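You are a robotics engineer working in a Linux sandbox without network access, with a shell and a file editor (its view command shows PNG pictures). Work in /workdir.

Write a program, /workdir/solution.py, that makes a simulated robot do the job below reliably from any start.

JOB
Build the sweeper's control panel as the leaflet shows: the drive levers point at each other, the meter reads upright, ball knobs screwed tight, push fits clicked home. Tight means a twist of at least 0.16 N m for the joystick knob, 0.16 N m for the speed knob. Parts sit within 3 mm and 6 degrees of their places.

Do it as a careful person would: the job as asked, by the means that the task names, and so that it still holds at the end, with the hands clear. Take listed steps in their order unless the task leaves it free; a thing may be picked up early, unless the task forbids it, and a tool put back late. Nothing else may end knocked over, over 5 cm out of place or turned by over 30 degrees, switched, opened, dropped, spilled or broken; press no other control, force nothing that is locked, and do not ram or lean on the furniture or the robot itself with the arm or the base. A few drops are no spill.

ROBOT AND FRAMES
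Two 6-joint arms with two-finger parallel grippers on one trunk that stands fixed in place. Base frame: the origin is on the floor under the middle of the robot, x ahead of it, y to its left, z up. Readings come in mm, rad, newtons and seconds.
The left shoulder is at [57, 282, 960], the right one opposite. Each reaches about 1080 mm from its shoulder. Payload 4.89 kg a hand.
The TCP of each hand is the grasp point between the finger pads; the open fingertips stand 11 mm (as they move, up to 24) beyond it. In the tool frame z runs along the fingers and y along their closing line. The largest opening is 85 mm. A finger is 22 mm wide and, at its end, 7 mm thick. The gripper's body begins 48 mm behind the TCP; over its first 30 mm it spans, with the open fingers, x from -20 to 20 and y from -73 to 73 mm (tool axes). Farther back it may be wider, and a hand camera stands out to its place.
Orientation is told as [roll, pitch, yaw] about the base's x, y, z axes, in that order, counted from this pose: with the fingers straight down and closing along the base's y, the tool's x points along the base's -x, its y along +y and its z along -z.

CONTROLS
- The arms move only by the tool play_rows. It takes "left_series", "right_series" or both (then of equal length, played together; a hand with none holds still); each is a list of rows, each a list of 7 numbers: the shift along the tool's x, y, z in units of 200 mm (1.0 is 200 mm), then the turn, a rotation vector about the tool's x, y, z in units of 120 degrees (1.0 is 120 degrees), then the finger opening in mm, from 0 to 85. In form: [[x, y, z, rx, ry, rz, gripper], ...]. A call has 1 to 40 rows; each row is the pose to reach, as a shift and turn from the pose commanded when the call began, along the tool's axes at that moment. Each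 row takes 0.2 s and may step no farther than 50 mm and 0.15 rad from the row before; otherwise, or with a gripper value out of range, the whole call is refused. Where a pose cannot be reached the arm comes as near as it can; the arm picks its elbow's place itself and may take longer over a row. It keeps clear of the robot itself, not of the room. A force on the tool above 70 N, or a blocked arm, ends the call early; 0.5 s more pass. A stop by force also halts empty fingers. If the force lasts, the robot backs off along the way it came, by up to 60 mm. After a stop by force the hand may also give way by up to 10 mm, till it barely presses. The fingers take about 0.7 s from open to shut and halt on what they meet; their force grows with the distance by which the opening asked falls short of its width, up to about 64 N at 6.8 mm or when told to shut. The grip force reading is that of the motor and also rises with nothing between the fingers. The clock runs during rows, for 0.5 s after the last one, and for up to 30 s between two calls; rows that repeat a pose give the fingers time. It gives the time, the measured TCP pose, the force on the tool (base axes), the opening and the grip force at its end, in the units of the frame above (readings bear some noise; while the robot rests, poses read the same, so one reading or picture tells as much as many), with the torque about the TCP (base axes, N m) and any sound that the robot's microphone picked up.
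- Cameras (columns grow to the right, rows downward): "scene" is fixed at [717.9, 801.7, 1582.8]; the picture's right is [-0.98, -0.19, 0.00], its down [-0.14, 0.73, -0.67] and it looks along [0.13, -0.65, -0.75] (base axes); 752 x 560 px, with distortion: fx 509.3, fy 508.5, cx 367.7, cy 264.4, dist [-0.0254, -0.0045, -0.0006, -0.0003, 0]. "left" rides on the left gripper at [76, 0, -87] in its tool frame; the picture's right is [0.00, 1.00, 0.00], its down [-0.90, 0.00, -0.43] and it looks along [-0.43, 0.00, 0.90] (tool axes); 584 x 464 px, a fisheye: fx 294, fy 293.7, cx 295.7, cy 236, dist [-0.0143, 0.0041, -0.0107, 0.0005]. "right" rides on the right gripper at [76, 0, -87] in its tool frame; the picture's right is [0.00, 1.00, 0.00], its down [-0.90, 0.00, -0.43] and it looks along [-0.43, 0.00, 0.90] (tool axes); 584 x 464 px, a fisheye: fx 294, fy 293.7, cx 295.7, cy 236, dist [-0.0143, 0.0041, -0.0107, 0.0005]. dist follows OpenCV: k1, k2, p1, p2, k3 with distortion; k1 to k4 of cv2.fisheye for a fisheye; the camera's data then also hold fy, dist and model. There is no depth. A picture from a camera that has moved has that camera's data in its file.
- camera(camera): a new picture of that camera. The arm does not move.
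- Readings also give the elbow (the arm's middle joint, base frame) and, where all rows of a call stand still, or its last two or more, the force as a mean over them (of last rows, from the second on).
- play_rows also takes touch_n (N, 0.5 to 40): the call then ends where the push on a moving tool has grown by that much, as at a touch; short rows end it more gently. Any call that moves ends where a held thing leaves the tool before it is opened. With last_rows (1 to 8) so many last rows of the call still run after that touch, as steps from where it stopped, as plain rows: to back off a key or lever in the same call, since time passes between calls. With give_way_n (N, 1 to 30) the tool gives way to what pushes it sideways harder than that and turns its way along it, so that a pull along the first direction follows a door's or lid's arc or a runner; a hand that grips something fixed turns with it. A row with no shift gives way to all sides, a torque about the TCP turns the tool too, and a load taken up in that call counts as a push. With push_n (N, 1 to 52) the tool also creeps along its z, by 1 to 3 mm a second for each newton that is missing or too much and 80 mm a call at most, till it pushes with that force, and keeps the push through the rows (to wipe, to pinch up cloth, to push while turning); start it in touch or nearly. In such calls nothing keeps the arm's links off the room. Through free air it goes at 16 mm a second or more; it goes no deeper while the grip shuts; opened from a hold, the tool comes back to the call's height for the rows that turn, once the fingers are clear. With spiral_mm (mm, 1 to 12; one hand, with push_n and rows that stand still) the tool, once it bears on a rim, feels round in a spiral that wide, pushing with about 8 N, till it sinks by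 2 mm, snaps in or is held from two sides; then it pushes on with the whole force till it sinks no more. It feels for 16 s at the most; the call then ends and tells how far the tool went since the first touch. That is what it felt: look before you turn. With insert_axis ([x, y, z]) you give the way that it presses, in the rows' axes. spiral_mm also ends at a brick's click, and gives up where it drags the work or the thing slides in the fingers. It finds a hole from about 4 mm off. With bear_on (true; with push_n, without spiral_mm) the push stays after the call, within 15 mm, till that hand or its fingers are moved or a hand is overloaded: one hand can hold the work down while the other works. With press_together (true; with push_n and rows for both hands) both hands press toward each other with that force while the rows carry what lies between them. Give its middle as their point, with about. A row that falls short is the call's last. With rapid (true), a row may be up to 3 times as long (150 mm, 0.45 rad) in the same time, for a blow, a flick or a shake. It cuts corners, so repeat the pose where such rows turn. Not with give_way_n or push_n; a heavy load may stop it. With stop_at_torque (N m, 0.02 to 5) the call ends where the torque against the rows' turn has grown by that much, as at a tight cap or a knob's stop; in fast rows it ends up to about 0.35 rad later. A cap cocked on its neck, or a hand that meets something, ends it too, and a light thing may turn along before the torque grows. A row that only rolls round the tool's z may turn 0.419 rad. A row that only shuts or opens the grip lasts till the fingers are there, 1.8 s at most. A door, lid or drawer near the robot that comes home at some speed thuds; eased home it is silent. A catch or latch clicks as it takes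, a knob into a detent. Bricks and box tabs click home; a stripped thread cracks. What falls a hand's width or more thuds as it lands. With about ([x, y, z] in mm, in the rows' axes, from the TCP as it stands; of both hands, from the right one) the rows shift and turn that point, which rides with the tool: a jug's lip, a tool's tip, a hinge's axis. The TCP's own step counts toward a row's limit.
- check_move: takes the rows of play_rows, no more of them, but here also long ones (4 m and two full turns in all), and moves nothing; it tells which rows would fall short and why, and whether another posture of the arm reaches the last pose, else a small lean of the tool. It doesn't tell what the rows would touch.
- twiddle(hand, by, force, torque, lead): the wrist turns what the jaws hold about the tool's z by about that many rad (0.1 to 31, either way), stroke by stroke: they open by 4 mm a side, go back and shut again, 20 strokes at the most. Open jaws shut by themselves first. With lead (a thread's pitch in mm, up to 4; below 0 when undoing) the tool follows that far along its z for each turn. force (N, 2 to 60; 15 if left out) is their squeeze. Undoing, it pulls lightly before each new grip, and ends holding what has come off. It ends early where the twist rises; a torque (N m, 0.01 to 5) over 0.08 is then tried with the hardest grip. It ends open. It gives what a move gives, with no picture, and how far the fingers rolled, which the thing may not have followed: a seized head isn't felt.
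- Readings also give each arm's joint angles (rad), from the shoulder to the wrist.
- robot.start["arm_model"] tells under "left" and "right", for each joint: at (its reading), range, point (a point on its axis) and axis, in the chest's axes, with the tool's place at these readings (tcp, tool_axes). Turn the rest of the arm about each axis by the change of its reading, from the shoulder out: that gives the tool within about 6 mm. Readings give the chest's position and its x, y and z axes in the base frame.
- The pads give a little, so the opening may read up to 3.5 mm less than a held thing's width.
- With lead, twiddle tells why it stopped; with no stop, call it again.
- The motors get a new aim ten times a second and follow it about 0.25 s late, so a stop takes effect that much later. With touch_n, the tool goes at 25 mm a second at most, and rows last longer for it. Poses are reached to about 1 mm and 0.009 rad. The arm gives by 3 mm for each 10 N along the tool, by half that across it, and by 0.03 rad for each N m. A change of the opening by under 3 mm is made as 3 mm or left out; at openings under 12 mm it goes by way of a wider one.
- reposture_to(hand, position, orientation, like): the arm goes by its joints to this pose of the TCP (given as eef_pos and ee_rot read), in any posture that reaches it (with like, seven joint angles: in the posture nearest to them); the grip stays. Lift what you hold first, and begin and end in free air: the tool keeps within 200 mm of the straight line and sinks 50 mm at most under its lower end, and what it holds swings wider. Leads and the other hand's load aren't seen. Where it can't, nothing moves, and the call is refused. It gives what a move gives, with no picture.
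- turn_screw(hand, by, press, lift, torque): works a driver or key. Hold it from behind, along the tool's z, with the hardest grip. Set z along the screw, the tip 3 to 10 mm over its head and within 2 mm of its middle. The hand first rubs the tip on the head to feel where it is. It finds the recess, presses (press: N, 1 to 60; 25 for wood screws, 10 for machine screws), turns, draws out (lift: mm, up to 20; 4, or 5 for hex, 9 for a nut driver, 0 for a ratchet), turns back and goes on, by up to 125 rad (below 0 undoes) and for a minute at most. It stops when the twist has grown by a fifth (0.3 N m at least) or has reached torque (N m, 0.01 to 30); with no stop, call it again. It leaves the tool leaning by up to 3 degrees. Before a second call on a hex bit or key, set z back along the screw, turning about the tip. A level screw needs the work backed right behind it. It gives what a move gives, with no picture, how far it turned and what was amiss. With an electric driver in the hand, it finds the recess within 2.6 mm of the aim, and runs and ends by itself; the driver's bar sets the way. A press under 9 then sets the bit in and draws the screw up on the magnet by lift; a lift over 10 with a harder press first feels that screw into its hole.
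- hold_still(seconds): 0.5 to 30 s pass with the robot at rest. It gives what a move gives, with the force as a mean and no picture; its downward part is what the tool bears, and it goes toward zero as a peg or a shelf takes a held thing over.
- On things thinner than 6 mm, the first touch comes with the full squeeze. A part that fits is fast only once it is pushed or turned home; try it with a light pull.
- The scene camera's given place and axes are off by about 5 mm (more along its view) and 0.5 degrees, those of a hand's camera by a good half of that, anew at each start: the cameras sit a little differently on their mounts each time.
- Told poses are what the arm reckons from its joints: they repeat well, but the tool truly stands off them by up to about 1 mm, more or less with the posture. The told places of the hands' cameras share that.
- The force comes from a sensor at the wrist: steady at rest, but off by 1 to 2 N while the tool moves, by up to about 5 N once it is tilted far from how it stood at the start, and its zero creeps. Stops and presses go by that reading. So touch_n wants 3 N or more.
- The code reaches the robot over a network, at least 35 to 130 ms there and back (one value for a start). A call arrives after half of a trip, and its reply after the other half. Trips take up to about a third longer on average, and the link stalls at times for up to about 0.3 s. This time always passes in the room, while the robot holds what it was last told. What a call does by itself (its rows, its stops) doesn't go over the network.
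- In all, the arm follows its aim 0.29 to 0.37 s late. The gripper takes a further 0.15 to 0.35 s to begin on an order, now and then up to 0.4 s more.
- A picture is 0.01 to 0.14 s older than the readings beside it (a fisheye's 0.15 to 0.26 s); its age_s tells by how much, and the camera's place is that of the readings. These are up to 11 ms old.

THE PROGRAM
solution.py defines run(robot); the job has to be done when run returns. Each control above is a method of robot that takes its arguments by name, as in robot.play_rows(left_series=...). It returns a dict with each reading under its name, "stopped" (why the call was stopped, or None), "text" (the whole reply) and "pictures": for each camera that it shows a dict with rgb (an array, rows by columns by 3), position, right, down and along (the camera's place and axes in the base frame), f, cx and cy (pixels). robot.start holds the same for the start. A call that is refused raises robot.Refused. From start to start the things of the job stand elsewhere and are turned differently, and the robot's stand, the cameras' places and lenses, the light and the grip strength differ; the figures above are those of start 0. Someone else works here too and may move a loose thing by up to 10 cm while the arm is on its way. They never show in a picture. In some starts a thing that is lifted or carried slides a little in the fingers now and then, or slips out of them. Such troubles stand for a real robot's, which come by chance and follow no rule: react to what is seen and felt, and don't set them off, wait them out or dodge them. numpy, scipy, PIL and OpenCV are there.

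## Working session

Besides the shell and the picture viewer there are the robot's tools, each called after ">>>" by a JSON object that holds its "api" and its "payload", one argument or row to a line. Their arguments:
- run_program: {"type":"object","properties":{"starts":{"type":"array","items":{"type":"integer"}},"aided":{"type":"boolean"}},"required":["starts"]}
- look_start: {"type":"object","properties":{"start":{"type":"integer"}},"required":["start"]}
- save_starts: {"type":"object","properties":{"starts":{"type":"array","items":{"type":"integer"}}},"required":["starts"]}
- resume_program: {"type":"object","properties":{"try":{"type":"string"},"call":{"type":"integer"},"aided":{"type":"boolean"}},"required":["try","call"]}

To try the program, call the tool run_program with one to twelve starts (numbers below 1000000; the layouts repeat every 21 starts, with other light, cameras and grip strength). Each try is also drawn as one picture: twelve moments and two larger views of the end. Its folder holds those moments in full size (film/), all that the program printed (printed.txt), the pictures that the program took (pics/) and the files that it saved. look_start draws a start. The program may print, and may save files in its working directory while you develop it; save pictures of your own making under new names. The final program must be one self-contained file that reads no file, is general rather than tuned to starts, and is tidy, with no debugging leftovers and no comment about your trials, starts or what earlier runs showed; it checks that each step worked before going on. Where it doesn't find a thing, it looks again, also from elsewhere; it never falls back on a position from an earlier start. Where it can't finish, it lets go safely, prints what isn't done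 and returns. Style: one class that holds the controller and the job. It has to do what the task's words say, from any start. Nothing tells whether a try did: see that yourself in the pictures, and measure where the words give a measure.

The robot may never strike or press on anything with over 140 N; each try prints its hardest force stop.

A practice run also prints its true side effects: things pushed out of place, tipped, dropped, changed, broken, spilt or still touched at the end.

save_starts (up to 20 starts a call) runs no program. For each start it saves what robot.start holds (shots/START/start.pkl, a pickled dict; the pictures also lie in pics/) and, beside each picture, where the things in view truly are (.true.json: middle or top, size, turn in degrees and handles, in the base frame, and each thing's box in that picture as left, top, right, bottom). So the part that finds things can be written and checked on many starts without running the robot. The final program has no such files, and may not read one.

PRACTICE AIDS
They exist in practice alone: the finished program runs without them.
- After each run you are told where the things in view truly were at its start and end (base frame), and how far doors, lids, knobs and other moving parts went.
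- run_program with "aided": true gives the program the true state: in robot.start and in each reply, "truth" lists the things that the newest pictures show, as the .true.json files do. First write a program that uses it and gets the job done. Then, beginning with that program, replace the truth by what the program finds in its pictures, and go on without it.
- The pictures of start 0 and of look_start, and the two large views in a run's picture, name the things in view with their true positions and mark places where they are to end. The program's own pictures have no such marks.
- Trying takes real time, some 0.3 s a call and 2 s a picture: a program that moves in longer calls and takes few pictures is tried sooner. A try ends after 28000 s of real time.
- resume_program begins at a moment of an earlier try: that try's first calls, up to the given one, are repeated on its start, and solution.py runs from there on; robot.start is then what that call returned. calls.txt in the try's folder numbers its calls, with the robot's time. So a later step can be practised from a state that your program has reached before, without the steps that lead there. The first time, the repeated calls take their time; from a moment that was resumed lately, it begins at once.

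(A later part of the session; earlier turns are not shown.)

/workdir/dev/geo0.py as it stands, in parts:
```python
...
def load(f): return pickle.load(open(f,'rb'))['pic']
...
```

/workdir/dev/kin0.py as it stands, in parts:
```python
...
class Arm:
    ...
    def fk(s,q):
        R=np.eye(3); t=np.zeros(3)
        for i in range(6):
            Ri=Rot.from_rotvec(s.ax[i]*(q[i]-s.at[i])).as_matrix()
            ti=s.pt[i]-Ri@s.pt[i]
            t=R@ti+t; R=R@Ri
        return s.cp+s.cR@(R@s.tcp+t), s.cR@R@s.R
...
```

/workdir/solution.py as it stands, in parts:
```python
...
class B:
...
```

```bash
cd /workdir; rm -rf runs/007_*
mkdir -p dev/src; cat > dev/src/10_head.py <<'EOF'
"""Builds the sweeper's control panel in the order of the leaflet.

Lengths are in mm, poses are 4 x 4 matrices. A part's own frame has its origin under its foot, z up and
x along the panel's length once it is fitted. The panel's frame lies in the middle of its top, x to the
robot's right and y away from it.
"""
from types import SimpleNamespace as Record

import cv2
import numpy as np
from scipy.ndimage import gaussian_filter1d
from scipy.optimize import least_squares
from scipy.spatial import ConvexHull
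from scipy.spatial.transform import Rotation

HANDS = ("left", "right")
UP = np.array([0.0, 0.0, 1.0])
FINGERS_DOWN = np.diag([-1.0, 1.0, -1.0])
BENCH_Z = 750.0
PANEL_Z = 790.0


# ---------------------------------------------------------------- geometry

def unit(v):
    v = np.asarray(v, float)
    return v / np.maximum(np.linalg.norm(v, axis=-1, keepdims=True), 1e-12)


def turn(rotvec):
    return Rotation.from_rotvec(rotvec).as_matrix()


def rotvec_of(R):
    return Rotation.from_matrix(R[:3, :3]).as_rotvec()


def frame(p=(0, 0, 0), R=np.eye(3)):
    T = np.eye(4)
    T[:3, :3], T[:3, 3] = R, p
    return T


def upright(x, y, z, yaw=0.0):
    return frame((x, y, z), turn(UP * yaw))


def inverse(T):
    return frame(-T[:3, :3].T @ T[:3, 3], T[:3, :3].T)


def carry(T, points):
    return np.asarray(points, float) @ T[:3, :3].T + T[:3, 3]


def shifted(T, shift):
    return frame(T[:3, 3] + shift, T[:3, :3])


def yaw_of(T):
    return np.arctan2(T[1, 0], T[0, 0])


def tilt_of(T):
    return np.degrees(np.arccos(np.clip(T[2, 2], -1, 1)))


def gap(A, B):
    """Distance (mm) and angle (degrees) between two poses."""
    return np.linalg.norm(A[:3, 3] - B[:3, 3]), np.degrees(np.linalg.norm(rotvec_of(inverse(A) @ B)))


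def tool_at(p, yaw=0.0, pitch=0.0, roll=0.0):
    """A tool pose; the angles (degrees) are counted from fingers down, pitch leaning them away from the camera."""
    return frame(p, Rotation.from_euler("xyz", [roll, -pitch, yaw], degrees=True).as_matrix() @ FINGERS_DOWN)


EOF
cat > dev/src/50_motion.py <<'EOF'
class Trouble(Exception):
    """A step did not go as planned."""


class PanelBuilder:
    """The controller and the job."""

    def __init__(self, robot):
        self.robot = robot
        self.state = dict(robot.start)
        self.sounds = ""
        self.arms = {hand: self.read_arm(hand) for hand in HANDS}
        self.opening = {hand: 85.0 for hand in HANDS}
        self.mount = {hand: np.zeros(6) for hand in HANDS}
        self.white = {hand: None for hand in HANDS}
        self.panel = None
        self.parts = {}
        self.fixtures = {}
        self.held = {hand: None for hand in HANDS}

    # ------------------------------------------------------------ arm model

    def read_arm(self, hand):
        model = self.state["arm_model"][hand]
        chest = frame(self.state["chest position"], np.array(self.state["chest axes"]).T)
        point, tcp = carry(chest, model["point"]), carry(chest, model["tcp"])
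        axis = np.array(model["axis"]) @ chest[:3, :3].T
        along = chest[:3, :3] @ np.array(model["tool_axes"][2])
        hand_length = (tcp - point[5]) @ along
        wrist = tcp - hand_length * along
        links = [np.linalg.norm(np.cross(b - a, axis[1])) for a, b in ((point[1], point[3]), (point[3], point[4]))]
        return Record(base=point[0], offset=(wrist - point[0]) @ axis[1], span=sum(links), hand=hand_length,
                      knuckle=np.linalg.norm(wrist - point[5]), twist=model["range"][6][1])

    def posture(self, hand, p, along):
        """Where the wrist lies for a TCP and a direction of the fingers, and how much reach is left."""
        arm = self.arms[hand]
        wrist = p - arm.hand * along
        d = wrist - arm.base
        bearing = np.arctan2(d[1], d[0]) - np.arcsin(np.clip(arm.offset / np.hypot(d[0], d[1]), -1, 1))
        ahead = np.array([np.cos(bearing), np.sin(bearing), 0.0])
        across = np.array([-ahead[1], ahead[0], 0.0])
        out = unit(np.cross(along, across))
        knuckle = wrist - arm.knuckle * out
        spare = arm.span - np.hypot((knuckle - arm.base) @ ahead, knuckle[2] - arm.base[2])
        return Record(wrist=wrist, knuckle=knuckle, ahead=ahead, across=across, out=out,
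                      side=np.cross(out, along), spare=spare)

    def twist_and_spare(self, hand, T):
        """The last joint's angle at a pose, and the reach that is left there."""
        at = self.posture(hand, T[:3, 3], T[:3, 2])
        return np.arctan2(-T[:3, 0] @ at.side, -T[:3, 0] @ at.out), at.spare

    def reaches(self, hand, T, spare=2.0):
        twist, left = self.twist_and_spare(hand, T)
        return left >= spare and abs(twist) < self.arms[hand].twist - 0.06

    def pose_of(self, hand, p, along, twist, spare=None):
        """The tool pose with this last joint's angle; with spare, leant outward until that much reach is left."""
        along = unit(along)
        at = self.posture(hand, p, along)
        for _ in range(0 if spare is None else 60):
            if at.spare >= spare or along @ at.ahead > 0.9:
                break
            along = turn(-at.across * np.radians(np.clip((spare - at.spare) / 4, 0.3, 3))) @ along
            at = self.posture(hand, p, along)
        x = -np.cos(twist) * at.out - np.sin(twist) * at.side
        return frame(p, np.column_stack([x, np.cross(along, x), along]))

    # ------------------------------------------------------------ motion

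    def tool(self, hand):
        R = Rotation.from_euler("xyz", self.state[hand + "_ee_rot"]).as_matrix() @ FINGERS_DOWN
        return frame(self.state[hand + "_eef_pos"], R)

    def width(self, hand):
        return self.state[hand + "_gripper_width"]

    def force(self, hand):
        return np.array(self.state[hand + "_ft_force"])

    def call(self, control, **arguments):
        reply = getattr(self.robot, control)(**arguments)
        self.state.update(reply)
        self.sounds += " ".join(line for line in reply["text"].splitlines() if line.startswith("sound")) + " "
        return reply

    def play(self, hand, poses, opening=None, **options):
        """Plays one row for each pose; returns why the call was stopped, or None."""
        if opening is not None:
            self.opening[hand] = float(np.clip(opening, 0, 85))
        back = inverse(self.tool(hand))
        steps = [back @ T for T in poses]
        rows = [[*map(float, S[:3, 3] / 200), *map(float, rotvec_of(S) / np.radians(120)), self.opening[hand]]
                for S in steps]
        return self.call("play_rows", **{hand + "_series": rows}, **options)["stopped"]

    @staticmethod
    def line(A, B, step=40.0):
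        """Poses from A (left out) to B, a row apart."""
        distance, angle = gap(A, B)
        count = max(1, int(np.ceil(max(distance / step, angle / 7.5))))
        spin = rotvec_of(inverse(A) @ B)
        return [frame(A[:3, 3] + (B[:3, 3] - A[:3, 3]) * s, A[:3, :3] @ turn(spin * s))
                for s in np.arange(1, count + 1) / count]

    def sweep(self, hand, A, B, step=40.0, spare=None):
        """Like line, but the last joint turns within its range."""
        twists = [self.twist_and_spare(hand, T)[0] for T in (A, B)]
        count = len(self.line(A, B, step))
        while True:
            path = [self.pose_of(hand, A[:3, 3] * (1 - s) + B[:3, 3] * s, A[:3, 2] * (1 - s) + B[:3, 2] * s,
                                 twists[0] * (1 - s) + twists[1] * s, spare)
                    for s in np.linspace(0, 1, count + 1)]
            worst = max(gap(a, b)[1] for a, b in zip(path, path[1:]))
            if worst <= 7.5:
                return path
            count = int(np.ceil(count * worst / 7.4))

    def follow(self, hand, path, opening=None, rest=1):
        """Moves through free air along the poses, and makes sure that the last one is reached."""
        rows, last = [], self.tool(hand)
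        for T in path:
            rows += self.line(last, T, 45.0)
            last = T
        while rows:
            here, count = self.tool(hand), 1
            while count < min(len(rows), 36) and gap(here, rows[count])[1] < 165:
                count += 1
            chunk, rows = rows[:count], rows[count:]
            stopped = self.play(hand, self.line(here, chunk[0], 48.0) + chunk[1:] + chunk[-1:] * (0 if rows else rest),
                                opening)
            distance, angle = gap(self.tool(hand), chunk[-1])
            if stopped or distance > 15 or angle > 5:
                raise Trouble(f"the {hand} arm did not get through: {stopped or 'it fell short'}")

    def settle(self, hand, T, within=0.7):
        """Takes out what is left of a move's error."""
        for _ in range(2):
            distance, angle = gap(self.tool(hand), T)
            if distance < within and angle < 0.35:
                return
            self.follow(hand, [T])

    def grip(self, hand, opening, rows=3):
        return self.play(hand, [self.tool(hand)] * rows, opening)

EOF
cat > dev/build.py <<'EOF'
import sys,glob
src=''.join(open(f).read() for f in sorted(glob.glob('/workdir/dev/src/*.py')))
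for a in sys.argv[1:]: src+='\n\n'+open('/workdir/dev/'+a).read()
open('/workdir/solution.py','w').write(src)
compile(src,'solution.py','exec')
EOF
cat > dev/h_survey.py <<'EOF'
import pickle
def run(robot):
    b=PanelBuilder(robot); out=[]
    def go(h,T): b.follow(h,b.sweep(h,b.tool(h),T,spare=4))
    def v(h,T):
        go(h,T); r=robot.camera(camera=h)
        out.append(dict(hand=h,pic=r['pictures'][h],tool=b.tool(h),width=b.width(h),truth=r.get('truth')))
    go('right',tool_at([600,-450,1050]))
    v('left',tool_at([830,150,950]))
    v('left',tool_at([830,150,950],-100))
    v('left',tool_at([830,150,950],90))
    v('left',tool_at([980,440,1020],0,20))
    v('left',tool_at([850,430,990]))
    v('left',tool_at([740,400,920]))
    go('left',tool_at([600,450,1050]))
    v('right',tool_at([830,-150,950]))
    v('right',tool_at([830,-150,950],100))
    v('right',tool_at([830,-150,950],-90))
    v('right',tool_at([980,-230,1000],0,30))
    v('right',tool_at([940,-430,930],0,5))
    v('right',tool_at([820,-500,920]))
    v('right',tool_at([740,-380,920]))
    pickle.dump(dict(start={k:v for k,v in robot.start.items()},views=out),open('data.pkl','wb'))
EOF
python3 dev/build.py h_survey.py; cd dev; cat > t4.py <<'EOF'
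import sys,pickle; sys.path.insert(0,'/workdir')
from solution import *
import kin0
st=pickle.load(open('../shots/0/start.pkl','rb'))
b=PanelBuilder(Record(start=st)); print(b.arms)
rng=np.random.default_rng(0)
for h in HANDS:
    A=kin0.Arm(st,h)
    for i in range(4):
        q=A.at+rng.normal(size=6)*[.3,.3,.5,.4,.4,1]; p,R=A.fk(q); T=frame(p,R)
        tw,sp=b.twist_and_spare(h,T)
        print(h,round(tw,3),round(q[5],3),round(sp,1),round(817-np.sqrt(425**2+392**2+2*425*392*np.cos(q[2])),1),gap(T,b.pose_of(h,p,R[:,2],tw)))
print(tool_at([0,0,0],0,20)[:3,2], len(b.sweep('left',tool_at([830,150,950],-100),tool_at([830,150,950],90))))
EOF
python3 t4.py
```

```text
{'left': namespace(base=array([ 60.2, 420.1, 960. ]), offset=np.float64(-133.93276001091405), span=np.float64(816.9409881544988), hand=np.float64(242.03958000000014), knuckle=np.float64(99.96278345386762), twist=3.05433), 'right': namespace(base=array([  60.2, -419.9,  960. ]), offset=np.float64(133.97010635207258), span=np.float64(817.0364621551278), hand=np.float64(242.0094600000001), knuckle=np.float64(99.90343804345765), twist=3.05433)}
left 0.381 0.381 333.6 333.7 (np.float64(0.0), np.float64(7.923640640565779e-06))
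left 0.061 0.061 143.7 143.7 (np.float64(0.0), np.float64(9.382395360117521e-06))
left -0.296 -0.297 87.3 87.4 (np.float64(0.0), np.float64(1.2528308048062339e-05))
left 0.371 0.371 216.8 216.9 (np.float64(0.0), np.float64(7.941127606737093e-06))
right -0.47 0.47 158.4 158.4 (np.float64(0.0), np.float64(0.00013830348291598026))
right -0.605 0.605 235.6 235.6 (np.float64(0.0), np.float64(0.00014799844823255983))
right -1.764 1.764 385.4 385.4 (np.float64(0.0), np.float64(0.00011732453238332878))
right -2.21 2.21 299.4 299.4 (np.float64(0.0), np.float64(0.00011962649667860806))
[ 0.34202014  0.         -0.93969262] 27
```

>>> {"api": "run_program", "payload": {
  "starts": [21,22,23,24,25,26,27,28,29,30,31,32],
  "aided": true
}}

```text
start 21: the program ran to its end; ended at 50 s after 30 calls; force stops 0; side effects: none; picture: runs/008_start21/film.png
truly, at the start (base frame, mm): control panel middle [834.0, 6.0, 819.0], turned -87.0 degrees; drive lever middle [877.0, 469.0, 835.0], turned -85.0 degrees; lever seal middle [762.0, 515.0, 755.0], turned -98.0 degrees; drive lever middle [937.0, 474.0, 835.0], turned -85.0 degrees; lever seal middle [763.0, 425.0, 755.0], turned -114.0 degrees; joystick boot middle [794.0, -563.0, 769.0], turned -81.0 degrees; grab bar middle [1116.0, -186.0, 822.0], turned -86.0 degrees; grab bar middle [1046.0, -191.0, 822.0], turned -86.0 degrees; hand rest middle [998.0, 469.0, 812.0], turned -85.0 degrees; battery meter middle [682.0, 465.0, 767.0], turned -88.0 degrees; light switch middle [652.0, 336.0, 768.0], turned -116.0 degrees; horn button middle [646.0, -353.0, 766.0], turned -73.0 degrees; key switch middle [647.0, -415.0, 766.0], turned -86.0 degrees; ignition key middle [678.0, -514.0, 775.0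], turned -70.0 degrees; power outlet middle [814.0, -365.0, 765.0], turned -91.0 degrees; outlet cover middle [798.0, -433.0, 760.0], turned -66.0 degrees
truly, at the end (base frame, mm): control panel middle [834.0, 6.0, 819.0], turned -87.0 degrees; drive lever middle [877.0, 469.0, 835.0], turned -85.0 degrees; lever seal middle [762.0, 515.0, 755.0], turned -98.0 degrees; drive lever middle [937.0, 474.0, 835.0], turned -85.0 degrees; lever seal middle [763.0, 425.0, 755.0], turned -114.0 degrees; joystick boot middle [794.0, -563.0, 769.0], turned -81.0 degrees; grab bar middle [1116.0, -186.0, 822.0], turned -86.0 degrees; grab bar middle [1046.0, -191.0, 822.0], turned -86.0 degrees; hand rest middle [998.0, 469.0, 812.0], turned -85.0 degrees; battery meter middle [682.0, 465.0, 767.0], turned -88.0 degrees; light switch middle [652.0, 336.0, 768.0], turned -116.0 degrees; horn button middle [646.0, -353.0, 766.0], turned -73.0 degrees; key switch middle [647.0, -415.0, 766.0], turned -86.0 degrees; ignition key middle [678.0, -514.0, 775.0], turned -70.0 degrees; power outlet middle [814.0, -365.0, 765.0], turned -91.0 degrees; outlet cover middle [798.0, -433.0, 760.0], turned -66.0 degrees

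start 22: the program ran to its end; ended at 50 s after 30 calls; force stops 0; side effects: none; picture: runs/008_start22/film.png
truly, at the start (base frame, mm): control panel middle [820.0, 31.0, 819.0], turned -89.0 degrees; drive lever middle [878.0, 460.0, 835.0], turned -96.0 degrees; lever seal middle [786.0, 481.0, 755.0], turned -71.0 degrees; drive lever middle [937.0, 454.0, 835.0], turned -96.0 degrees; lever seal middle [790.0, 379.0, 755.0], turned -118.0 degrees; joystick boot middle [814.0, -551.0, 769.0], turned -108.0 degrees; grab bar middle [1127.0, -213.0, 822.0], turned -93.0 degrees; grab bar middle [1057.0, -209.0, 822.0], turned -93.0 degrees; hand rest middle [996.0, 437.0, 812.0], turned -96.0 degrees; battery meter middle [662.0, 461.0, 767.0], turned -66.0 degrees; light switch middle [697.0, 390.0, 768.0], turned -89.0 degrees; horn button middle [670.0, -339.0, 766.0], turned -101.0 degrees; key switch middle [660.0, -412.0, 766.0], turned -106.0 degrees; ignition key middle [722.0, -544.0, 775.0], turned -94.0 degrees; power outlet middle [797.0, -304.0, 765.0], turned -81.0 degrees; outlet cover middle [736.0, -447.0, 760.0], turned -87.0 degrees
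truly, at the end (base frame, mm): control panel middle [820.0, 31.0, 819.0], turned -89.0 degrees; drive lever middle [878.0, 460.0, 835.0], turned -96.0 degrees; lever seal middle [786.0, 481.0, 755.0], turned -71.0 degrees; drive lever middle [937.0, 454.0, 835.0], turned -96.0 degrees; lever seal middle [790.0, 379.0, 755.0], turned -118.0 degrees; joystick boot middle [814.0, -551.0, 769.0], turned -108.0 degrees; grab bar middle [1127.0, -213.0, 822.0], turned -93.0 degrees; grab bar middle [1057.0, -209.0, 822.0], turned -93.0 degrees; hand rest middle [996.0, 437.0, 812.0], turned -96.0 degrees; battery meter middle [662.0, 461.0, 767.0], turned -66.0 degrees; light switch middle [697.0, 390.0, 768.0], turned -89.0 degrees; horn button middle [670.0, -339.0, 766.0], turned -101.0 degrees; key switch middle [660.0, -412.0, 766.0], turned -106.0 degrees; ignition key middle [722.0, -544.0, 775.0], turned -94.0 degrees; power outlet middle [797.0, -304.0, 765.0], turned -81.0 degrees; outlet cover middle [736.0, -447.0, 760.0], turned -87.0 degrees

start 23: the program ran to its end; ended at 53 s after 30 calls; force stops 0; side effects: none; picture: runs/008_start23/film.png
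truly, at the start (base frame, mm): control panel middle [856.0, 31.0, 819.0], turned -89.0 degrees; drive lever middle [930.0, 466.0, 835.0], turned -89.0 degrees; lever seal middle [793.0, 514.0, 755.0], turned -80.0 degrees; drive lever middle [990.0, 467.0, 835.0], turned -89.0 degrees; lever seal middle [719.0, 391.0, 755.0], turned -115.0 degrees; joystick boot middle [797.0, -527.0, 769.0], turned -77.0 degrees; grab bar middle [1110.0, -246.0, 822.0], turned -92.0 degrees; grab bar middle [1040.0, -244.0, 822.0], turned -92.0 degrees; hand rest middle [1050.0, 457.0, 812.0], turned -89.0 degrees; battery meter middle [700.0, 513.0, 767.0], turned -67.0 degrees; light switch middle [651.0, 302.0, 768.0], turned -109.0 degrees; horn button middle [730.0, -362.0, 766.0], turned -58.0 degrees; key switch middle [642.0, -387.0, 766.0], turned -84.0 degrees; ignition key middle [662.0, -552.0, 775.0], turned -92.0 degrees; power outlet middle [680.0, -272.0, 765.0], turned -66.0 degrees; outlet cover middle [808.0, -405.0, 760.0], turned -126.0 degrees
truly, at the end (base frame, mm): control panel middle [856.0, 31.0, 819.0], turned -89.0 degrees; drive lever middle [930.0, 466.0, 835.0], turned -89.0 degrees; lever seal middle [793.0, 514.0, 755.0], turned -80.0 degrees; drive lever middle [990.0, 467.0, 835.0], turned -89.0 degrees; lever seal middle [719.0, 391.0, 755.0], turned -115.0 degrees; joystick boot middle [797.0, -527.0, 769.0], turned -77.0 degrees; grab bar middle [1110.0, -246.0, 822.0], turned -92.0 degrees; grab bar middle [1040.0, -244.0, 822.0], turned -92.0 degrees; hand rest middle [1050.0, 457.0, 812.0], turned -89.0 degrees; battery meter middle [700.0, 513.0, 767.0], turned -67.0 degrees; light switch middle [651.0, 302.0, 768.0], turned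 -109.0 degrees; horn button middle [730.0, -362.0, 766.0], turned -58.0 degrees; key switch middle [642.0, -387.0, 766.0], turned -84.0 degrees; ignition key middle [662.0, -552.0, 775.0], turned -92.0 degrees; power outlet middle [680.0, -272.0, 765.0], turned -66.0 degrees; outlet cover middle [808.0, -405.0, 760.0], turned -126.0 degrees

start 24: the program ran to its end; ended at 52 s after 30 calls; force stops 0; side effects: none; picture: runs/008_start24/film.png
truly, at the start (base frame, mm): control panel middle [808.0, 22.0, 819.0], turned -85.0 degrees; drive lever middle [892.0, 499.0, 835.0], turned -88.0 degrees; lever seal middle [811.0, 526.0, 755.0], turned -102.0 degrees; drive lever middle [952.0, 500.0, 835.0], turned -88.0 degrees; lever seal middle [797.0, 375.0, 755.0], turned -81.0 degrees; joystick boot middle [796.0, -531.0, 769.0], turned -59.0 degrees; grab bar middle [1065.0, -219.0, 822.0], turned -89.0 degrees; grab bar middle [995.0, -220.0, 822.0], turned -89.0 degrees; hand rest middle [1012.0, 492.0, 812.0], turned -88.0 degrees; battery meter middle [669.0, 497.0, 767.0], turned -46.0 degrees; light switch middle [697.0, 416.0, 768.0], turned -113.0 degrees; horn button middle [723.0, -328.0, 766.0], turned -113.0 degrees; key switch middle [718.0, -459.0, 766.0], turned -114.0 degrees; ignition key middle [707.0, -535.0, 775.0], turned -108.0 degrees; power outlet middle [777.0, -326.0, 765.0], turned -94.0 degrees; outlet cover middle [887.0, -473.0, 760.0], turned -125.0 degrees
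truly, at the end (base frame, mm): control panel middle [808.0, 22.0, 819.0], turned -85.0 degrees; drive lever middle [892.0, 499.0, 835.0], turned -88.0 degrees; lever seal middle [811.0, 526.0, 755.0], turned -102.0 degrees; drive lever middle [952.0, 500.0, 835.0], turned -88.0 degrees; lever seal middle [797.0, 375.0, 755.0], turned -81.0 degrees; joystick boot middle [796.0, -531.0, 769.0], turned -59.0 degrees; grab bar middle [1065.0, -219.0, 822.0], turned -89.0 degrees; grab bar middle [995.0, -220.0, 822.0], turned -89.0 degrees; hand rest middle [1012.0, 492.0, 812.0], turned -88.0 degrees; battery meter middle [669.0, 497.0, 767.0], turned -46.0 degrees; light switch middle [697.0, 416.0, 768.0], turned -113.0 degrees; horn button middle [723.0, -328.0, 766.0], turned -113.0 degrees; key switch middle [718.0, -459.0, 766.0], turned -114.0 degrees; ignition key middle [707.0, -535.0, 775.0], turned -108.0 degrees; power outlet middle [777.0, -326.0, 765.0], turned -94.0 degrees; outlet cover middle [887.0, -473.0, 760.0], turned -125.0 degrees

start 25: the program ran to its end; ended at 52 s after 30 calls; force stops 0; side effects: none; picture: runs/008_start25/film.png
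truly, at the start (base frame, mm): control panel middle [794.0, 19.0, 819.0], turned -83.0 degrees; drive lever middle [915.0, 460.0, 835.0], turned -95.0 degrees; lever seal middle [825.0, 502.0, 755.0], turned -118.0 degrees; drive lever middle [975.0, 455.0, 835.0], turned -95.0 degrees; lever seal middle [830.0, 421.0, 755.0], turned -115.0 degrees; joystick boot middle [783.0, -563.0, 769.0], turned -80.0 degrees; grab bar middle [1116.0, -250.0, 822.0], turned -95.0 degrees; grab bar middle [1046.0, -245.0, 822.0], turned -95.0 degrees; hand rest middle [1033.0, 440.0, 812.0], turned -95.0 degrees; battery meter middle [698.0, 474.0, 767.0], turned -75.0 degrees; light switch middle [708.0, 388.0, 768.0], turned -58.0 degrees; horn button middle [685.0, -371.0, 766.0], turned -117.0 degrees; key switch middle [671.0, -428.0, 766.0], turned -88.0 degrees; ignition key middle [696.0, -548.0, 775.0], turned -74.0 degrees; power outlet middle [773.0, -324.0, 765.0], turned -120.0 degrees; outlet cover middle [758.0, -416.0, 760.0], turned -98.0 degrees
truly, at the end (base frame, mm): control panel middle [794.0, 19.0, 819.0], turned -83.0 degrees; drive lever middle [915.0, 460.0, 835.0], turned -95.0 degrees; lever seal middle [825.0, 502.0, 755.0], turned -118.0 degrees; drive lever middle [975.0, 455.0, 835.0], turned -95.0 degrees; lever seal middle [830.0, 421.0, 755.0], turned -115.0 degrees; joystick boot middle [783.0, -563.0, 769.0], turned -80.0 degrees; grab bar middle [1116.0, -250.0, 822.0], turned -95.0 degrees; grab bar middle [1046.0, -245.0, 822.0], turned -95.0 degrees; hand rest middle [1033.0, 440.0, 812.0], turned -95.0 degrees; battery meter middle [698.0, 474.0, 767.0], turned -75.0 degrees; light switch middle [708.0, 388.0, 768.0], turned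 -58.0 degrees; horn button middle [685.0, -371.0, 766.0], turned -117.0 degrees; key switch middle [671.0, -428.0, 766.0], turned -88.0 degrees; ignition key middle [696.0, -548.0, 775.0], turned -74.0 degrees; power outlet middle [773.0, -324.0, 765.0], turned -120.0 degrees; outlet cover middle [758.0, -416.0, 760.0], turned -98.0 degrees

start 26: the program ran to its end; ended at 50 s after 30 calls; force stops 0; side effects: none; picture: runs/008_start26/film.png
truly, at the start (base frame, mm): control panel middle [811.0, 25.0, 819.0], turned -89.0 degrees; drive lever middle [897.0, 461.0, 835.0], turned -95.0 degrees; lever seal middle [783.0, 504.0, 755.0], turned -104.0 degrees; drive lever middle [957.0, 455.0, 835.0], turned -95.0 degrees; lever seal middle [785.0, 440.0, 755.0], turned -91.0 degrees; joystick boot middle [796.0, -565.0, 769.0], turned -87.0 degrees; grab bar middle [1099.0, -222.0, 822.0], turned -92.0 degrees; grab bar middle [1029.0, -219.0, 822.0], turned -92.0 degrees; hand rest middle [1015.0, 439.0, 812.0], turned -95.0 degrees; battery meter middle [668.0, 512.0, 767.0], turned -95.0 degrees; light switch middle [713.0, 381.0, 768.0], turned -84.0 degrees; horn button middle [662.0, -313.0, 766.0], turned -76.0 degrees; key switch middle [705.0, -447.0, 766.0], turned -108.0 degrees; ignition key middle [702.0, -547.0, 775.0], turned -124.0 degrees; power outlet middle [818.0, -331.0, 765.0], turned -56.0 degrees; outlet cover middle [646.0, -426.0, 760.0], turned -95.0 degrees
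truly, at the end (base frame, mm): control panel middle [811.0, 25.0, 819.0], turned -89.0 degrees; drive lever middle [897.0, 461.0, 835.0], turned -95.0 degrees; lever seal middle [783.0, 504.0, 755.0], turned -104.0 degrees; drive lever middle [957.0, 455.0, 835.0], turned -95.0 degrees; lever seal middle [785.0, 440.0, 755.0], turned -91.0 degrees; joystick boot middle [796.0, -565.0, 769.0], turned -87.0 degrees; grab bar middle [1099.0, -222.0, 822.0], turned -92.0 degrees; grab bar middle [1029.0, -219.0, 822.0], turned -92.0 degrees; hand rest middle [1015.0, 439.0, 812.0], turned -95.0 degrees; battery meter middle [668.0, 512.0, 767.0], turned -95.0 degrees; light switch middle [713.0, 381.0, 768.0], turned -84.0 degrees; horn button middle [662.0, -313.0, 766.0], turned -76.0 degrees; key switch middle [705.0, -447.0, 766.0], turned -108.0 degrees; ignition key middle [702.0, -547.0, 775.0], turned -124.0 degrees; power outlet middle [818.0, -331.0, 765.0], turned -56.0 degrees; outlet cover middle [646.0, -426.0, 760.0], turned -95.0 degrees

start 27: the program ran to its end; ended at 51 s after 30 calls; force stops 0; side effects: none; picture: runs/008_start27/film.png
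truly, at the start (base frame, mm): control panel middle [802.0, 24.0, 819.0], turned -85.0 degrees; drive lever middle [909.0, 490.0, 835.0], turned -105.0 degrees; lever seal middle [800.0, 482.0, 755.0], turned -76.0 degrees; drive lever middle [967.0, 474.0, 835.0], turned -105.0 degrees; lever seal middle [802.0, 402.0, 755.0], turned -131.0 degrees; joystick boot middle [817.0, -563.0, 769.0], turned -65.0 degrees; grab bar middle [1076.0, -214.0, 822.0], turned -90.0 degrees; grab bar middle [1006.0, -215.0, 822.0], turned -90.0 degrees; hand rest middle [1022.0, 449.0, 812.0], turned -105.0 degrees; battery meter middle [674.0, 499.0, 767.0], turned -70.0 degrees; light switch middle [699.0, 413.0, 768.0], turned -66.0 degrees; horn button middle [667.0, -332.0, 766.0], turned -105.0 degrees; key switch middle [666.0, -423.0, 766.0], turned -84.0 degrees; ignition key middle [717.0, -569.0, 775.0], turned -62.0 degrees; power outlet middle [743.0, -320.0, 765.0], turned -113.0 degrees; outlet cover middle [759.0, -387.0, 760.0], turned -63.0 degrees
truly, at the end (base frame, mm): control panel middle [802.0, 24.0, 819.0], turned -85.0 degrees; drive lever middle [909.0, 490.0, 835.0], turned -105.0 degrees; lever seal middle [800.0, 482.0, 755.0], turned -76.0 degrees; drive lever middle [967.0, 474.0, 835.0], turned -105.0 degrees; lever seal middle [802.0, 402.0, 755.0], turned -131.0 degrees; joystick boot middle [817.0, -563.0, 769.0], turned -65.0 degrees; grab bar middle [1076.0, -214.0, 822.0], turned -90.0 degrees; grab bar middle [1006.0, -215.0, 822.0], turned -90.0 degrees; hand rest middle [1022.0, 449.0, 812.0], turned -105.0 degrees; battery meter middle [674.0, 499.0, 767.0], turned -70.0 degrees; light switch middle [699.0, 413.0, 768.0], turned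 -66.0 degrees; horn button middle [667.0, -332.0, 766.0], turned -105.0 degrees; key switch middle [666.0, -423.0, 766.0], turned -84.0 degrees; ignition key middle [717.0, -569.0, 775.0], turned -62.0 degrees; power outlet middle [743.0, -320.0, 765.0], turned -113.0 degrees; outlet cover middle [759.0, -387.0, 760.0], turned -63.0 degrees

start 28: the program ran to its end; ended at 56 s after 30 calls; force stops 0; side effects: none; picture: runs/008_start28/film.png
truly, at the start (base frame, mm): control panel middle [805.0, 6.0, 819.0], turned -82.0 degrees; drive lever middle [870.0, 477.0, 835.0], turned -88.0 degrees; lever seal middle [748.0, 510.0, 755.0], turned -71.0 degrees; drive lever middle [930.0, 479.0, 835.0], turned -88.0 degrees; lever seal middle [791.0, 366.0, 755.0], turned -68.0 degrees; joystick boot middle [838.0, -565.0, 769.0], turned -97.0 degrees; grab bar middle [1121.0, -216.0, 822.0], turned -89.0 degrees; grab bar middle [1052.0, -217.0, 822.0], turned -89.0 degrees; hand rest middle [990.0, 471.0, 812.0], turned -88.0 degrees; battery meter middle [653.0, 461.0, 767.0], turned -79.0 degrees; light switch middle [675.0, 385.0, 768.0], turned -112.0 degrees; horn button middle [683.0, -335.0, 766.0], turned -87.0 degrees; key switch middle [704.0, -437.0, 766.0], turned -57.0 degrees; ignition key middle [726.0, -563.0, 775.0], turned -102.0 degrees; power outlet middle [810.0, -362.0, 765.0], turned -121.0 degrees; outlet cover middle [763.0, -435.0, 760.0], turned -104.0 degrees
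truly, at the end (base frame, mm): control panel middle [805.0, 6.0, 819.0], turned -82.0 degrees; drive lever middle [870.0, 477.0, 835.0], turned -88.0 degrees; lever seal middle [748.0, 510.0, 755.0], turned -71.0 degrees; drive lever middle [930.0, 479.0, 835.0], turned -88.0 degrees; lever seal middle [791.0, 366.0, 755.0], turned -68.0 degrees; joystick boot middle [838.0, -565.0, 769.0], turned -97.0 degrees; grab bar middle [1121.0, -216.0, 822.0], turned -89.0 degrees; grab bar middle [1052.0, -217.0, 822.0], turned -89.0 degrees; hand rest middle [990.0, 471.0, 812.0], turned -88.0 degrees; battery meter middle [653.0, 461.0, 767.0], turned -79.0 degrees; light switch middle [675.0, 385.0, 768.0], turned -112.0 degrees; horn button middle [683.0, -335.0, 766.0], turned -87.0 degrees; key switch middle [704.0, -437.0, 766.0], turned -57.0 degrees; ignition key middle [726.0, -563.0, 775.0], turned -102.0 degrees; power outlet middle [810.0, -362.0, 765.0], turned -121.0 degrees; outlet cover middle [763.0, -435.0, 760.0], turned -104.0 degrees

start 29: the program ran to its end; ended at 50 s after 30 calls; force stops 0; side effects: none; picture: runs/008_start29/film.png
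truly, at the start (base frame, mm): control panel middle [848.0, 13.0, 819.0], turned -87.0 degrees; drive lever middle [904.0, 470.0, 835.0], turned -76.0 degrees; lever seal middle [764.0, 499.0, 755.0], turned -118.0 degrees; drive lever middle [963.0, 484.0, 835.0], turned -76.0 degrees; lever seal middle [794.0, 415.0, 755.0], turned -91.0 degrees; joystick boot middle [800.0, -543.0, 769.0], turned -80.0 degrees; grab bar middle [1095.0, -213.0, 822.0], turned -90.0 degrees; grab bar middle [1025.0, -212.0, 822.0], turned -90.0 degrees; hand rest middle [1023.0, 488.0, 812.0], turned -76.0 degrees; battery meter middle [668.0, 486.0, 767.0], turned -90.0 degrees; light switch middle [716.0, 383.0, 768.0], turned -124.0 degrees; horn button middle [658.0, -341.0, 766.0], turned -101.0 degrees; key switch middle [643.0, -393.0, 766.0], turned -89.0 degrees; ignition key middle [720.0, -531.0, 775.0], turned -90.0 degrees; power outlet middle [780.0, -326.0, 765.0], turned -121.0 degrees; outlet cover middle [779.0, -418.0, 760.0], turned -82.0 degrees
truly, at the end (base frame, mm): control panel middle [848.0, 13.0, 819.0], turned -87.0 degrees; drive lever middle [904.0, 470.0, 835.0], turned -76.0 degrees; lever seal middle [764.0, 499.0, 755.0], turned -118.0 degrees; drive lever middle [963.0, 484.0, 835.0], turned -76.0 degrees; lever seal middle [794.0, 415.0, 755.0], turned -91.0 degrees; joystick boot middle [800.0, -543.0, 769.0], turned -80.0 degrees; grab bar middle [1095.0, -213.0, 822.0], turned -90.0 degrees; grab bar middle [1025.0, -212.0, 822.0], turned -90.0 degrees; hand rest middle [1023.0, 488.0, 812.0], turned -76.0 degrees; battery meter middle [668.0, 486.0, 767.0], turned -90.0 degrees; light switch middle [716.0, 383.0, 768.0], turned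 -124.0 degrees; horn button middle [658.0, -341.0, 766.0], turned -101.0 degrees; key switch middle [643.0, -393.0, 766.0], turned -89.0 degrees; ignition key middle [720.0, -531.0, 775.0], turned -90.0 degrees; power outlet middle [780.0, -326.0, 765.0], turned -121.0 degrees; outlet cover middle [779.0, -418.0, 760.0], turned -82.0 degrees

start 30: the program ran to its end; ended at 50 s after 30 calls; force stops 0; side effects: none; picture: runs/008_start30/film.png
truly, at the start (base frame, mm): control panel middle [824.0, -15.0, 819.0], turned -87.0 degrees; drive lever middle [895.0, 500.0, 835.0], turned -97.0 degrees; lever seal middle [776.0, 488.0, 755.0], turned -109.0 degrees; drive lever middle [954.0, 493.0, 835.0], turned -97.0 degrees; lever seal middle [701.0, 379.0, 755.0], turned -73.0 degrees; joystick boot middle [815.0, -535.0, 769.0], turned -107.0 degrees; grab bar middle [1086.0, -203.0, 822.0], turned -86.0 degrees; grab bar middle [1016.0, -207.0, 822.0], turned -86.0 degrees; hand rest middle [1013.0, 476.0, 812.0], turned -97.0 degrees; battery meter middle [673.0, 481.0, 767.0], turned -115.0 degrees; light switch middle [780.0, 320.0, 768.0], turned -122.0 degrees; horn button middle [665.0, -358.0, 766.0], turned -120.0 degrees; key switch middle [646.0, -418.0, 766.0], turned -115.0 degrees; ignition key middle [720.0, -512.0, 775.0], turned -81.0 degrees; power outlet middle [778.0, -359.0, 765.0], turned -89.0 degrees; outlet cover middle [894.0, -473.0, 760.0], turned -75.0 degrees
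truly, at the end (base frame, mm): control panel middle [824.0, -15.0, 819.0], turned -87.0 degrees; drive lever middle [895.0, 500.0, 835.0], turned -97.0 degrees; lever seal middle [776.0, 488.0, 755.0], turned -109.0 degrees; drive lever middle [954.0, 493.0, 835.0], turned -97.0 degrees; lever seal middle [701.0, 379.0, 755.0], turned -73.0 degrees; joystick boot middle [815.0, -535.0, 769.0], turned -107.0 degrees; grab bar middle [1086.0, -203.0, 822.0], turned -86.0 degrees; grab bar middle [1016.0, -207.0, 822.0], turned -86.0 degrees; hand rest middle [1013.0, 476.0, 812.0], turned -97.0 degrees; battery meter middle [673.0, 481.0, 767.0], turned -115.0 degrees; light switch middle [780.0, 320.0, 768.0], turned -122.0 degrees; horn button middle [665.0, -358.0, 766.0], turned -120.0 degrees; key switch middle [646.0, -418.0, 766.0], turned -115.0 degrees; ignition key middle [720.0, -512.0, 775.0], turned -81.0 degrees; power outlet middle [778.0, -359.0, 765.0], turned -89.0 degrees; outlet cover middle [894.0, -473.0, 760.0], turned -75.0 degrees

start 31: the program ran to its end; ended at 51 s after 30 calls; force stops 0; side effects: none; picture: runs/008_start31/film.png
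truly, at the start (base frame, mm): control panel middle [850.0, 28.0, 819.0], turned -89.0 degrees; drive lever middle [890.0, 446.0, 835.0], turned -82.0 degrees; lever seal middle [794.0, 513.0, 755.0], turned -96.0 degrees; drive lever middle [949.0, 455.0, 835.0], turned -82.0 degrees; lever seal middle [695.0, 400.0, 755.0], turned -101.0 degrees; joystick boot middle [804.0, -517.0, 769.0], turned -66.0 degrees; grab bar middle [1122.0, -229.0, 822.0], turned -89.0 degrees; grab bar middle [1052.0, -231.0, 822.0], turned -89.0 degrees; hand rest middle [1010.0, 453.0, 812.0], turned -82.0 degrees; battery meter middle [670.0, 472.0, 767.0], turned -90.0 degrees; light switch middle [673.0, 303.0, 768.0], turned -69.0 degrees; horn button middle [677.0, -372.0, 766.0], turned -72.0 degrees; key switch middle [695.0, -459.0, 766.0], turned -99.0 degrees; ignition key middle [662.0, -528.0, 775.0], turned -76.0 degrees; power outlet middle [845.0, -346.0, 765.0], turned -122.0 degrees; outlet cover middle [653.0, -313.0, 760.0], turned -83.0 degrees
truly, at the end (base frame, mm): control panel middle [850.0, 28.0, 819.0], turned -89.0 degrees; drive lever middle [890.0, 446.0, 835.0], turned -82.0 degrees; lever seal middle [794.0, 513.0, 755.0], turned -96.0 degrees; drive lever middle [949.0, 455.0, 835.0], turned -82.0 degrees; lever seal middle [695.0, 400.0, 755.0], turned -101.0 degrees; joystick boot middle [804.0, -517.0, 769.0], turned -66.0 degrees; grab bar middle [1122.0, -229.0, 822.0], turned -89.0 degrees; grab bar middle [1052.0, -231.0, 822.0], turned -89.0 degrees; hand rest middle [1010.0, 453.0, 812.0], turned -82.0 degrees; battery meter middle [670.0, 472.0, 767.0], turned -90.0 degrees; light switch middle [673.0, 303.0, 768.0], turned -69.0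 degrees; horn button middle [677.0, -372.0, 766.0], turned -72.0 degrees; key switch middle [695.0, -459.0, 766.0], turned -99.0 degrees; ignition key middle [662.0, -528.0, 775.0], turned -76.0 degrees; power outlet middle [845.0, -346.0, 765.0], turned -122.0 degrees; outlet cover middle [653.0, -313.0, 760.0], turned -83.0 degrees

start 32: the program ran to its end; ended at 51 s after 30 calls; force stops 0; side effects: none; picture: runs/008_start32/film.png
truly, at the start (base frame, mm): control panel middle [794.0, -24.0, 819.0], turned -79.0 degrees; drive lever middle [890.0, 456.0, 835.0], turned -84.0 degrees; lever seal middle [789.0, 501.0, 755.0], turned -87.0 degrees; drive lever middle [950.0, 462.0, 835.0], turned -84.0 degrees; lever seal middle [787.0, 427.0, 755.0], turned -104.0 degrees; joystick boot middle [782.0, -504.0, 769.0], turned -83.0 degrees; grab bar middle [1118.0, -201.0, 822.0], turned -96.0 degrees; grab bar middle [1048.0, -194.0, 822.0], turned -96.0 degrees; hand rest middle [1011.0, 458.0, 812.0], turned -84.0 degrees; battery meter middle [696.0, 463.0, 767.0], turned -94.0 degrees; light switch middle [750.0, 332.0, 768.0], turned -55.0 degrees; horn button middle [718.0, -363.0, 766.0], turned -107.0 degrees; key switch middle [706.0, -459.0, 766.0], turned -107.0 degrees; ignition key middle [696.0, -543.0, 775.0], turned -112.0 degrees; power outlet middle [782.0, -370.0, 765.0], turned -106.0 degrees; outlet cover middle [659.0, -366.0, 760.0], turned -72.0 degrees
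truly, at the end (base frame, mm): control panel middle [794.0, -24.0, 819.0], turned -79.0 degrees; drive lever middle [890.0, 456.0, 835.0], turned -84.0 degrees; lever seal middle [789.0, 501.0, 755.0], turned -87.0 degrees; drive lever middle [950.0, 462.0, 835.0], turned -84.0 degrees; lever seal middle [787.0, 427.0, 755.0], turned -104.0 degrees; joystick boot middle [782.0, -504.0, 769.0], turned -83.0 degrees; grab bar middle [1118.0, -201.0, 822.0], turned -96.0 degrees; grab bar middle [1048.0, -194.0, 822.0], turned -96.0 degrees; hand rest middle [1011.0, 458.0, 812.0], turned -84.0 degrees; battery meter middle [696.0, 463.0, 767.0], turned -94.0 degrees; light switch middle [750.0, 332.0, 768.0], turned -55.0 degrees; horn button middle [718.0, -363.0, 766.0], turned -107.0 degrees; key switch middle [706.0, -459.0, 766.0], turned -107.0 degrees; ignition key middle [696.0, -543.0, 775.0], turned -112.0 degrees; power outlet middle [782.0, -370.0, 765.0], turned -106.0 degrees; outlet cover middle [659.0, -366.0, 760.0], turned -72.0 degrees
```

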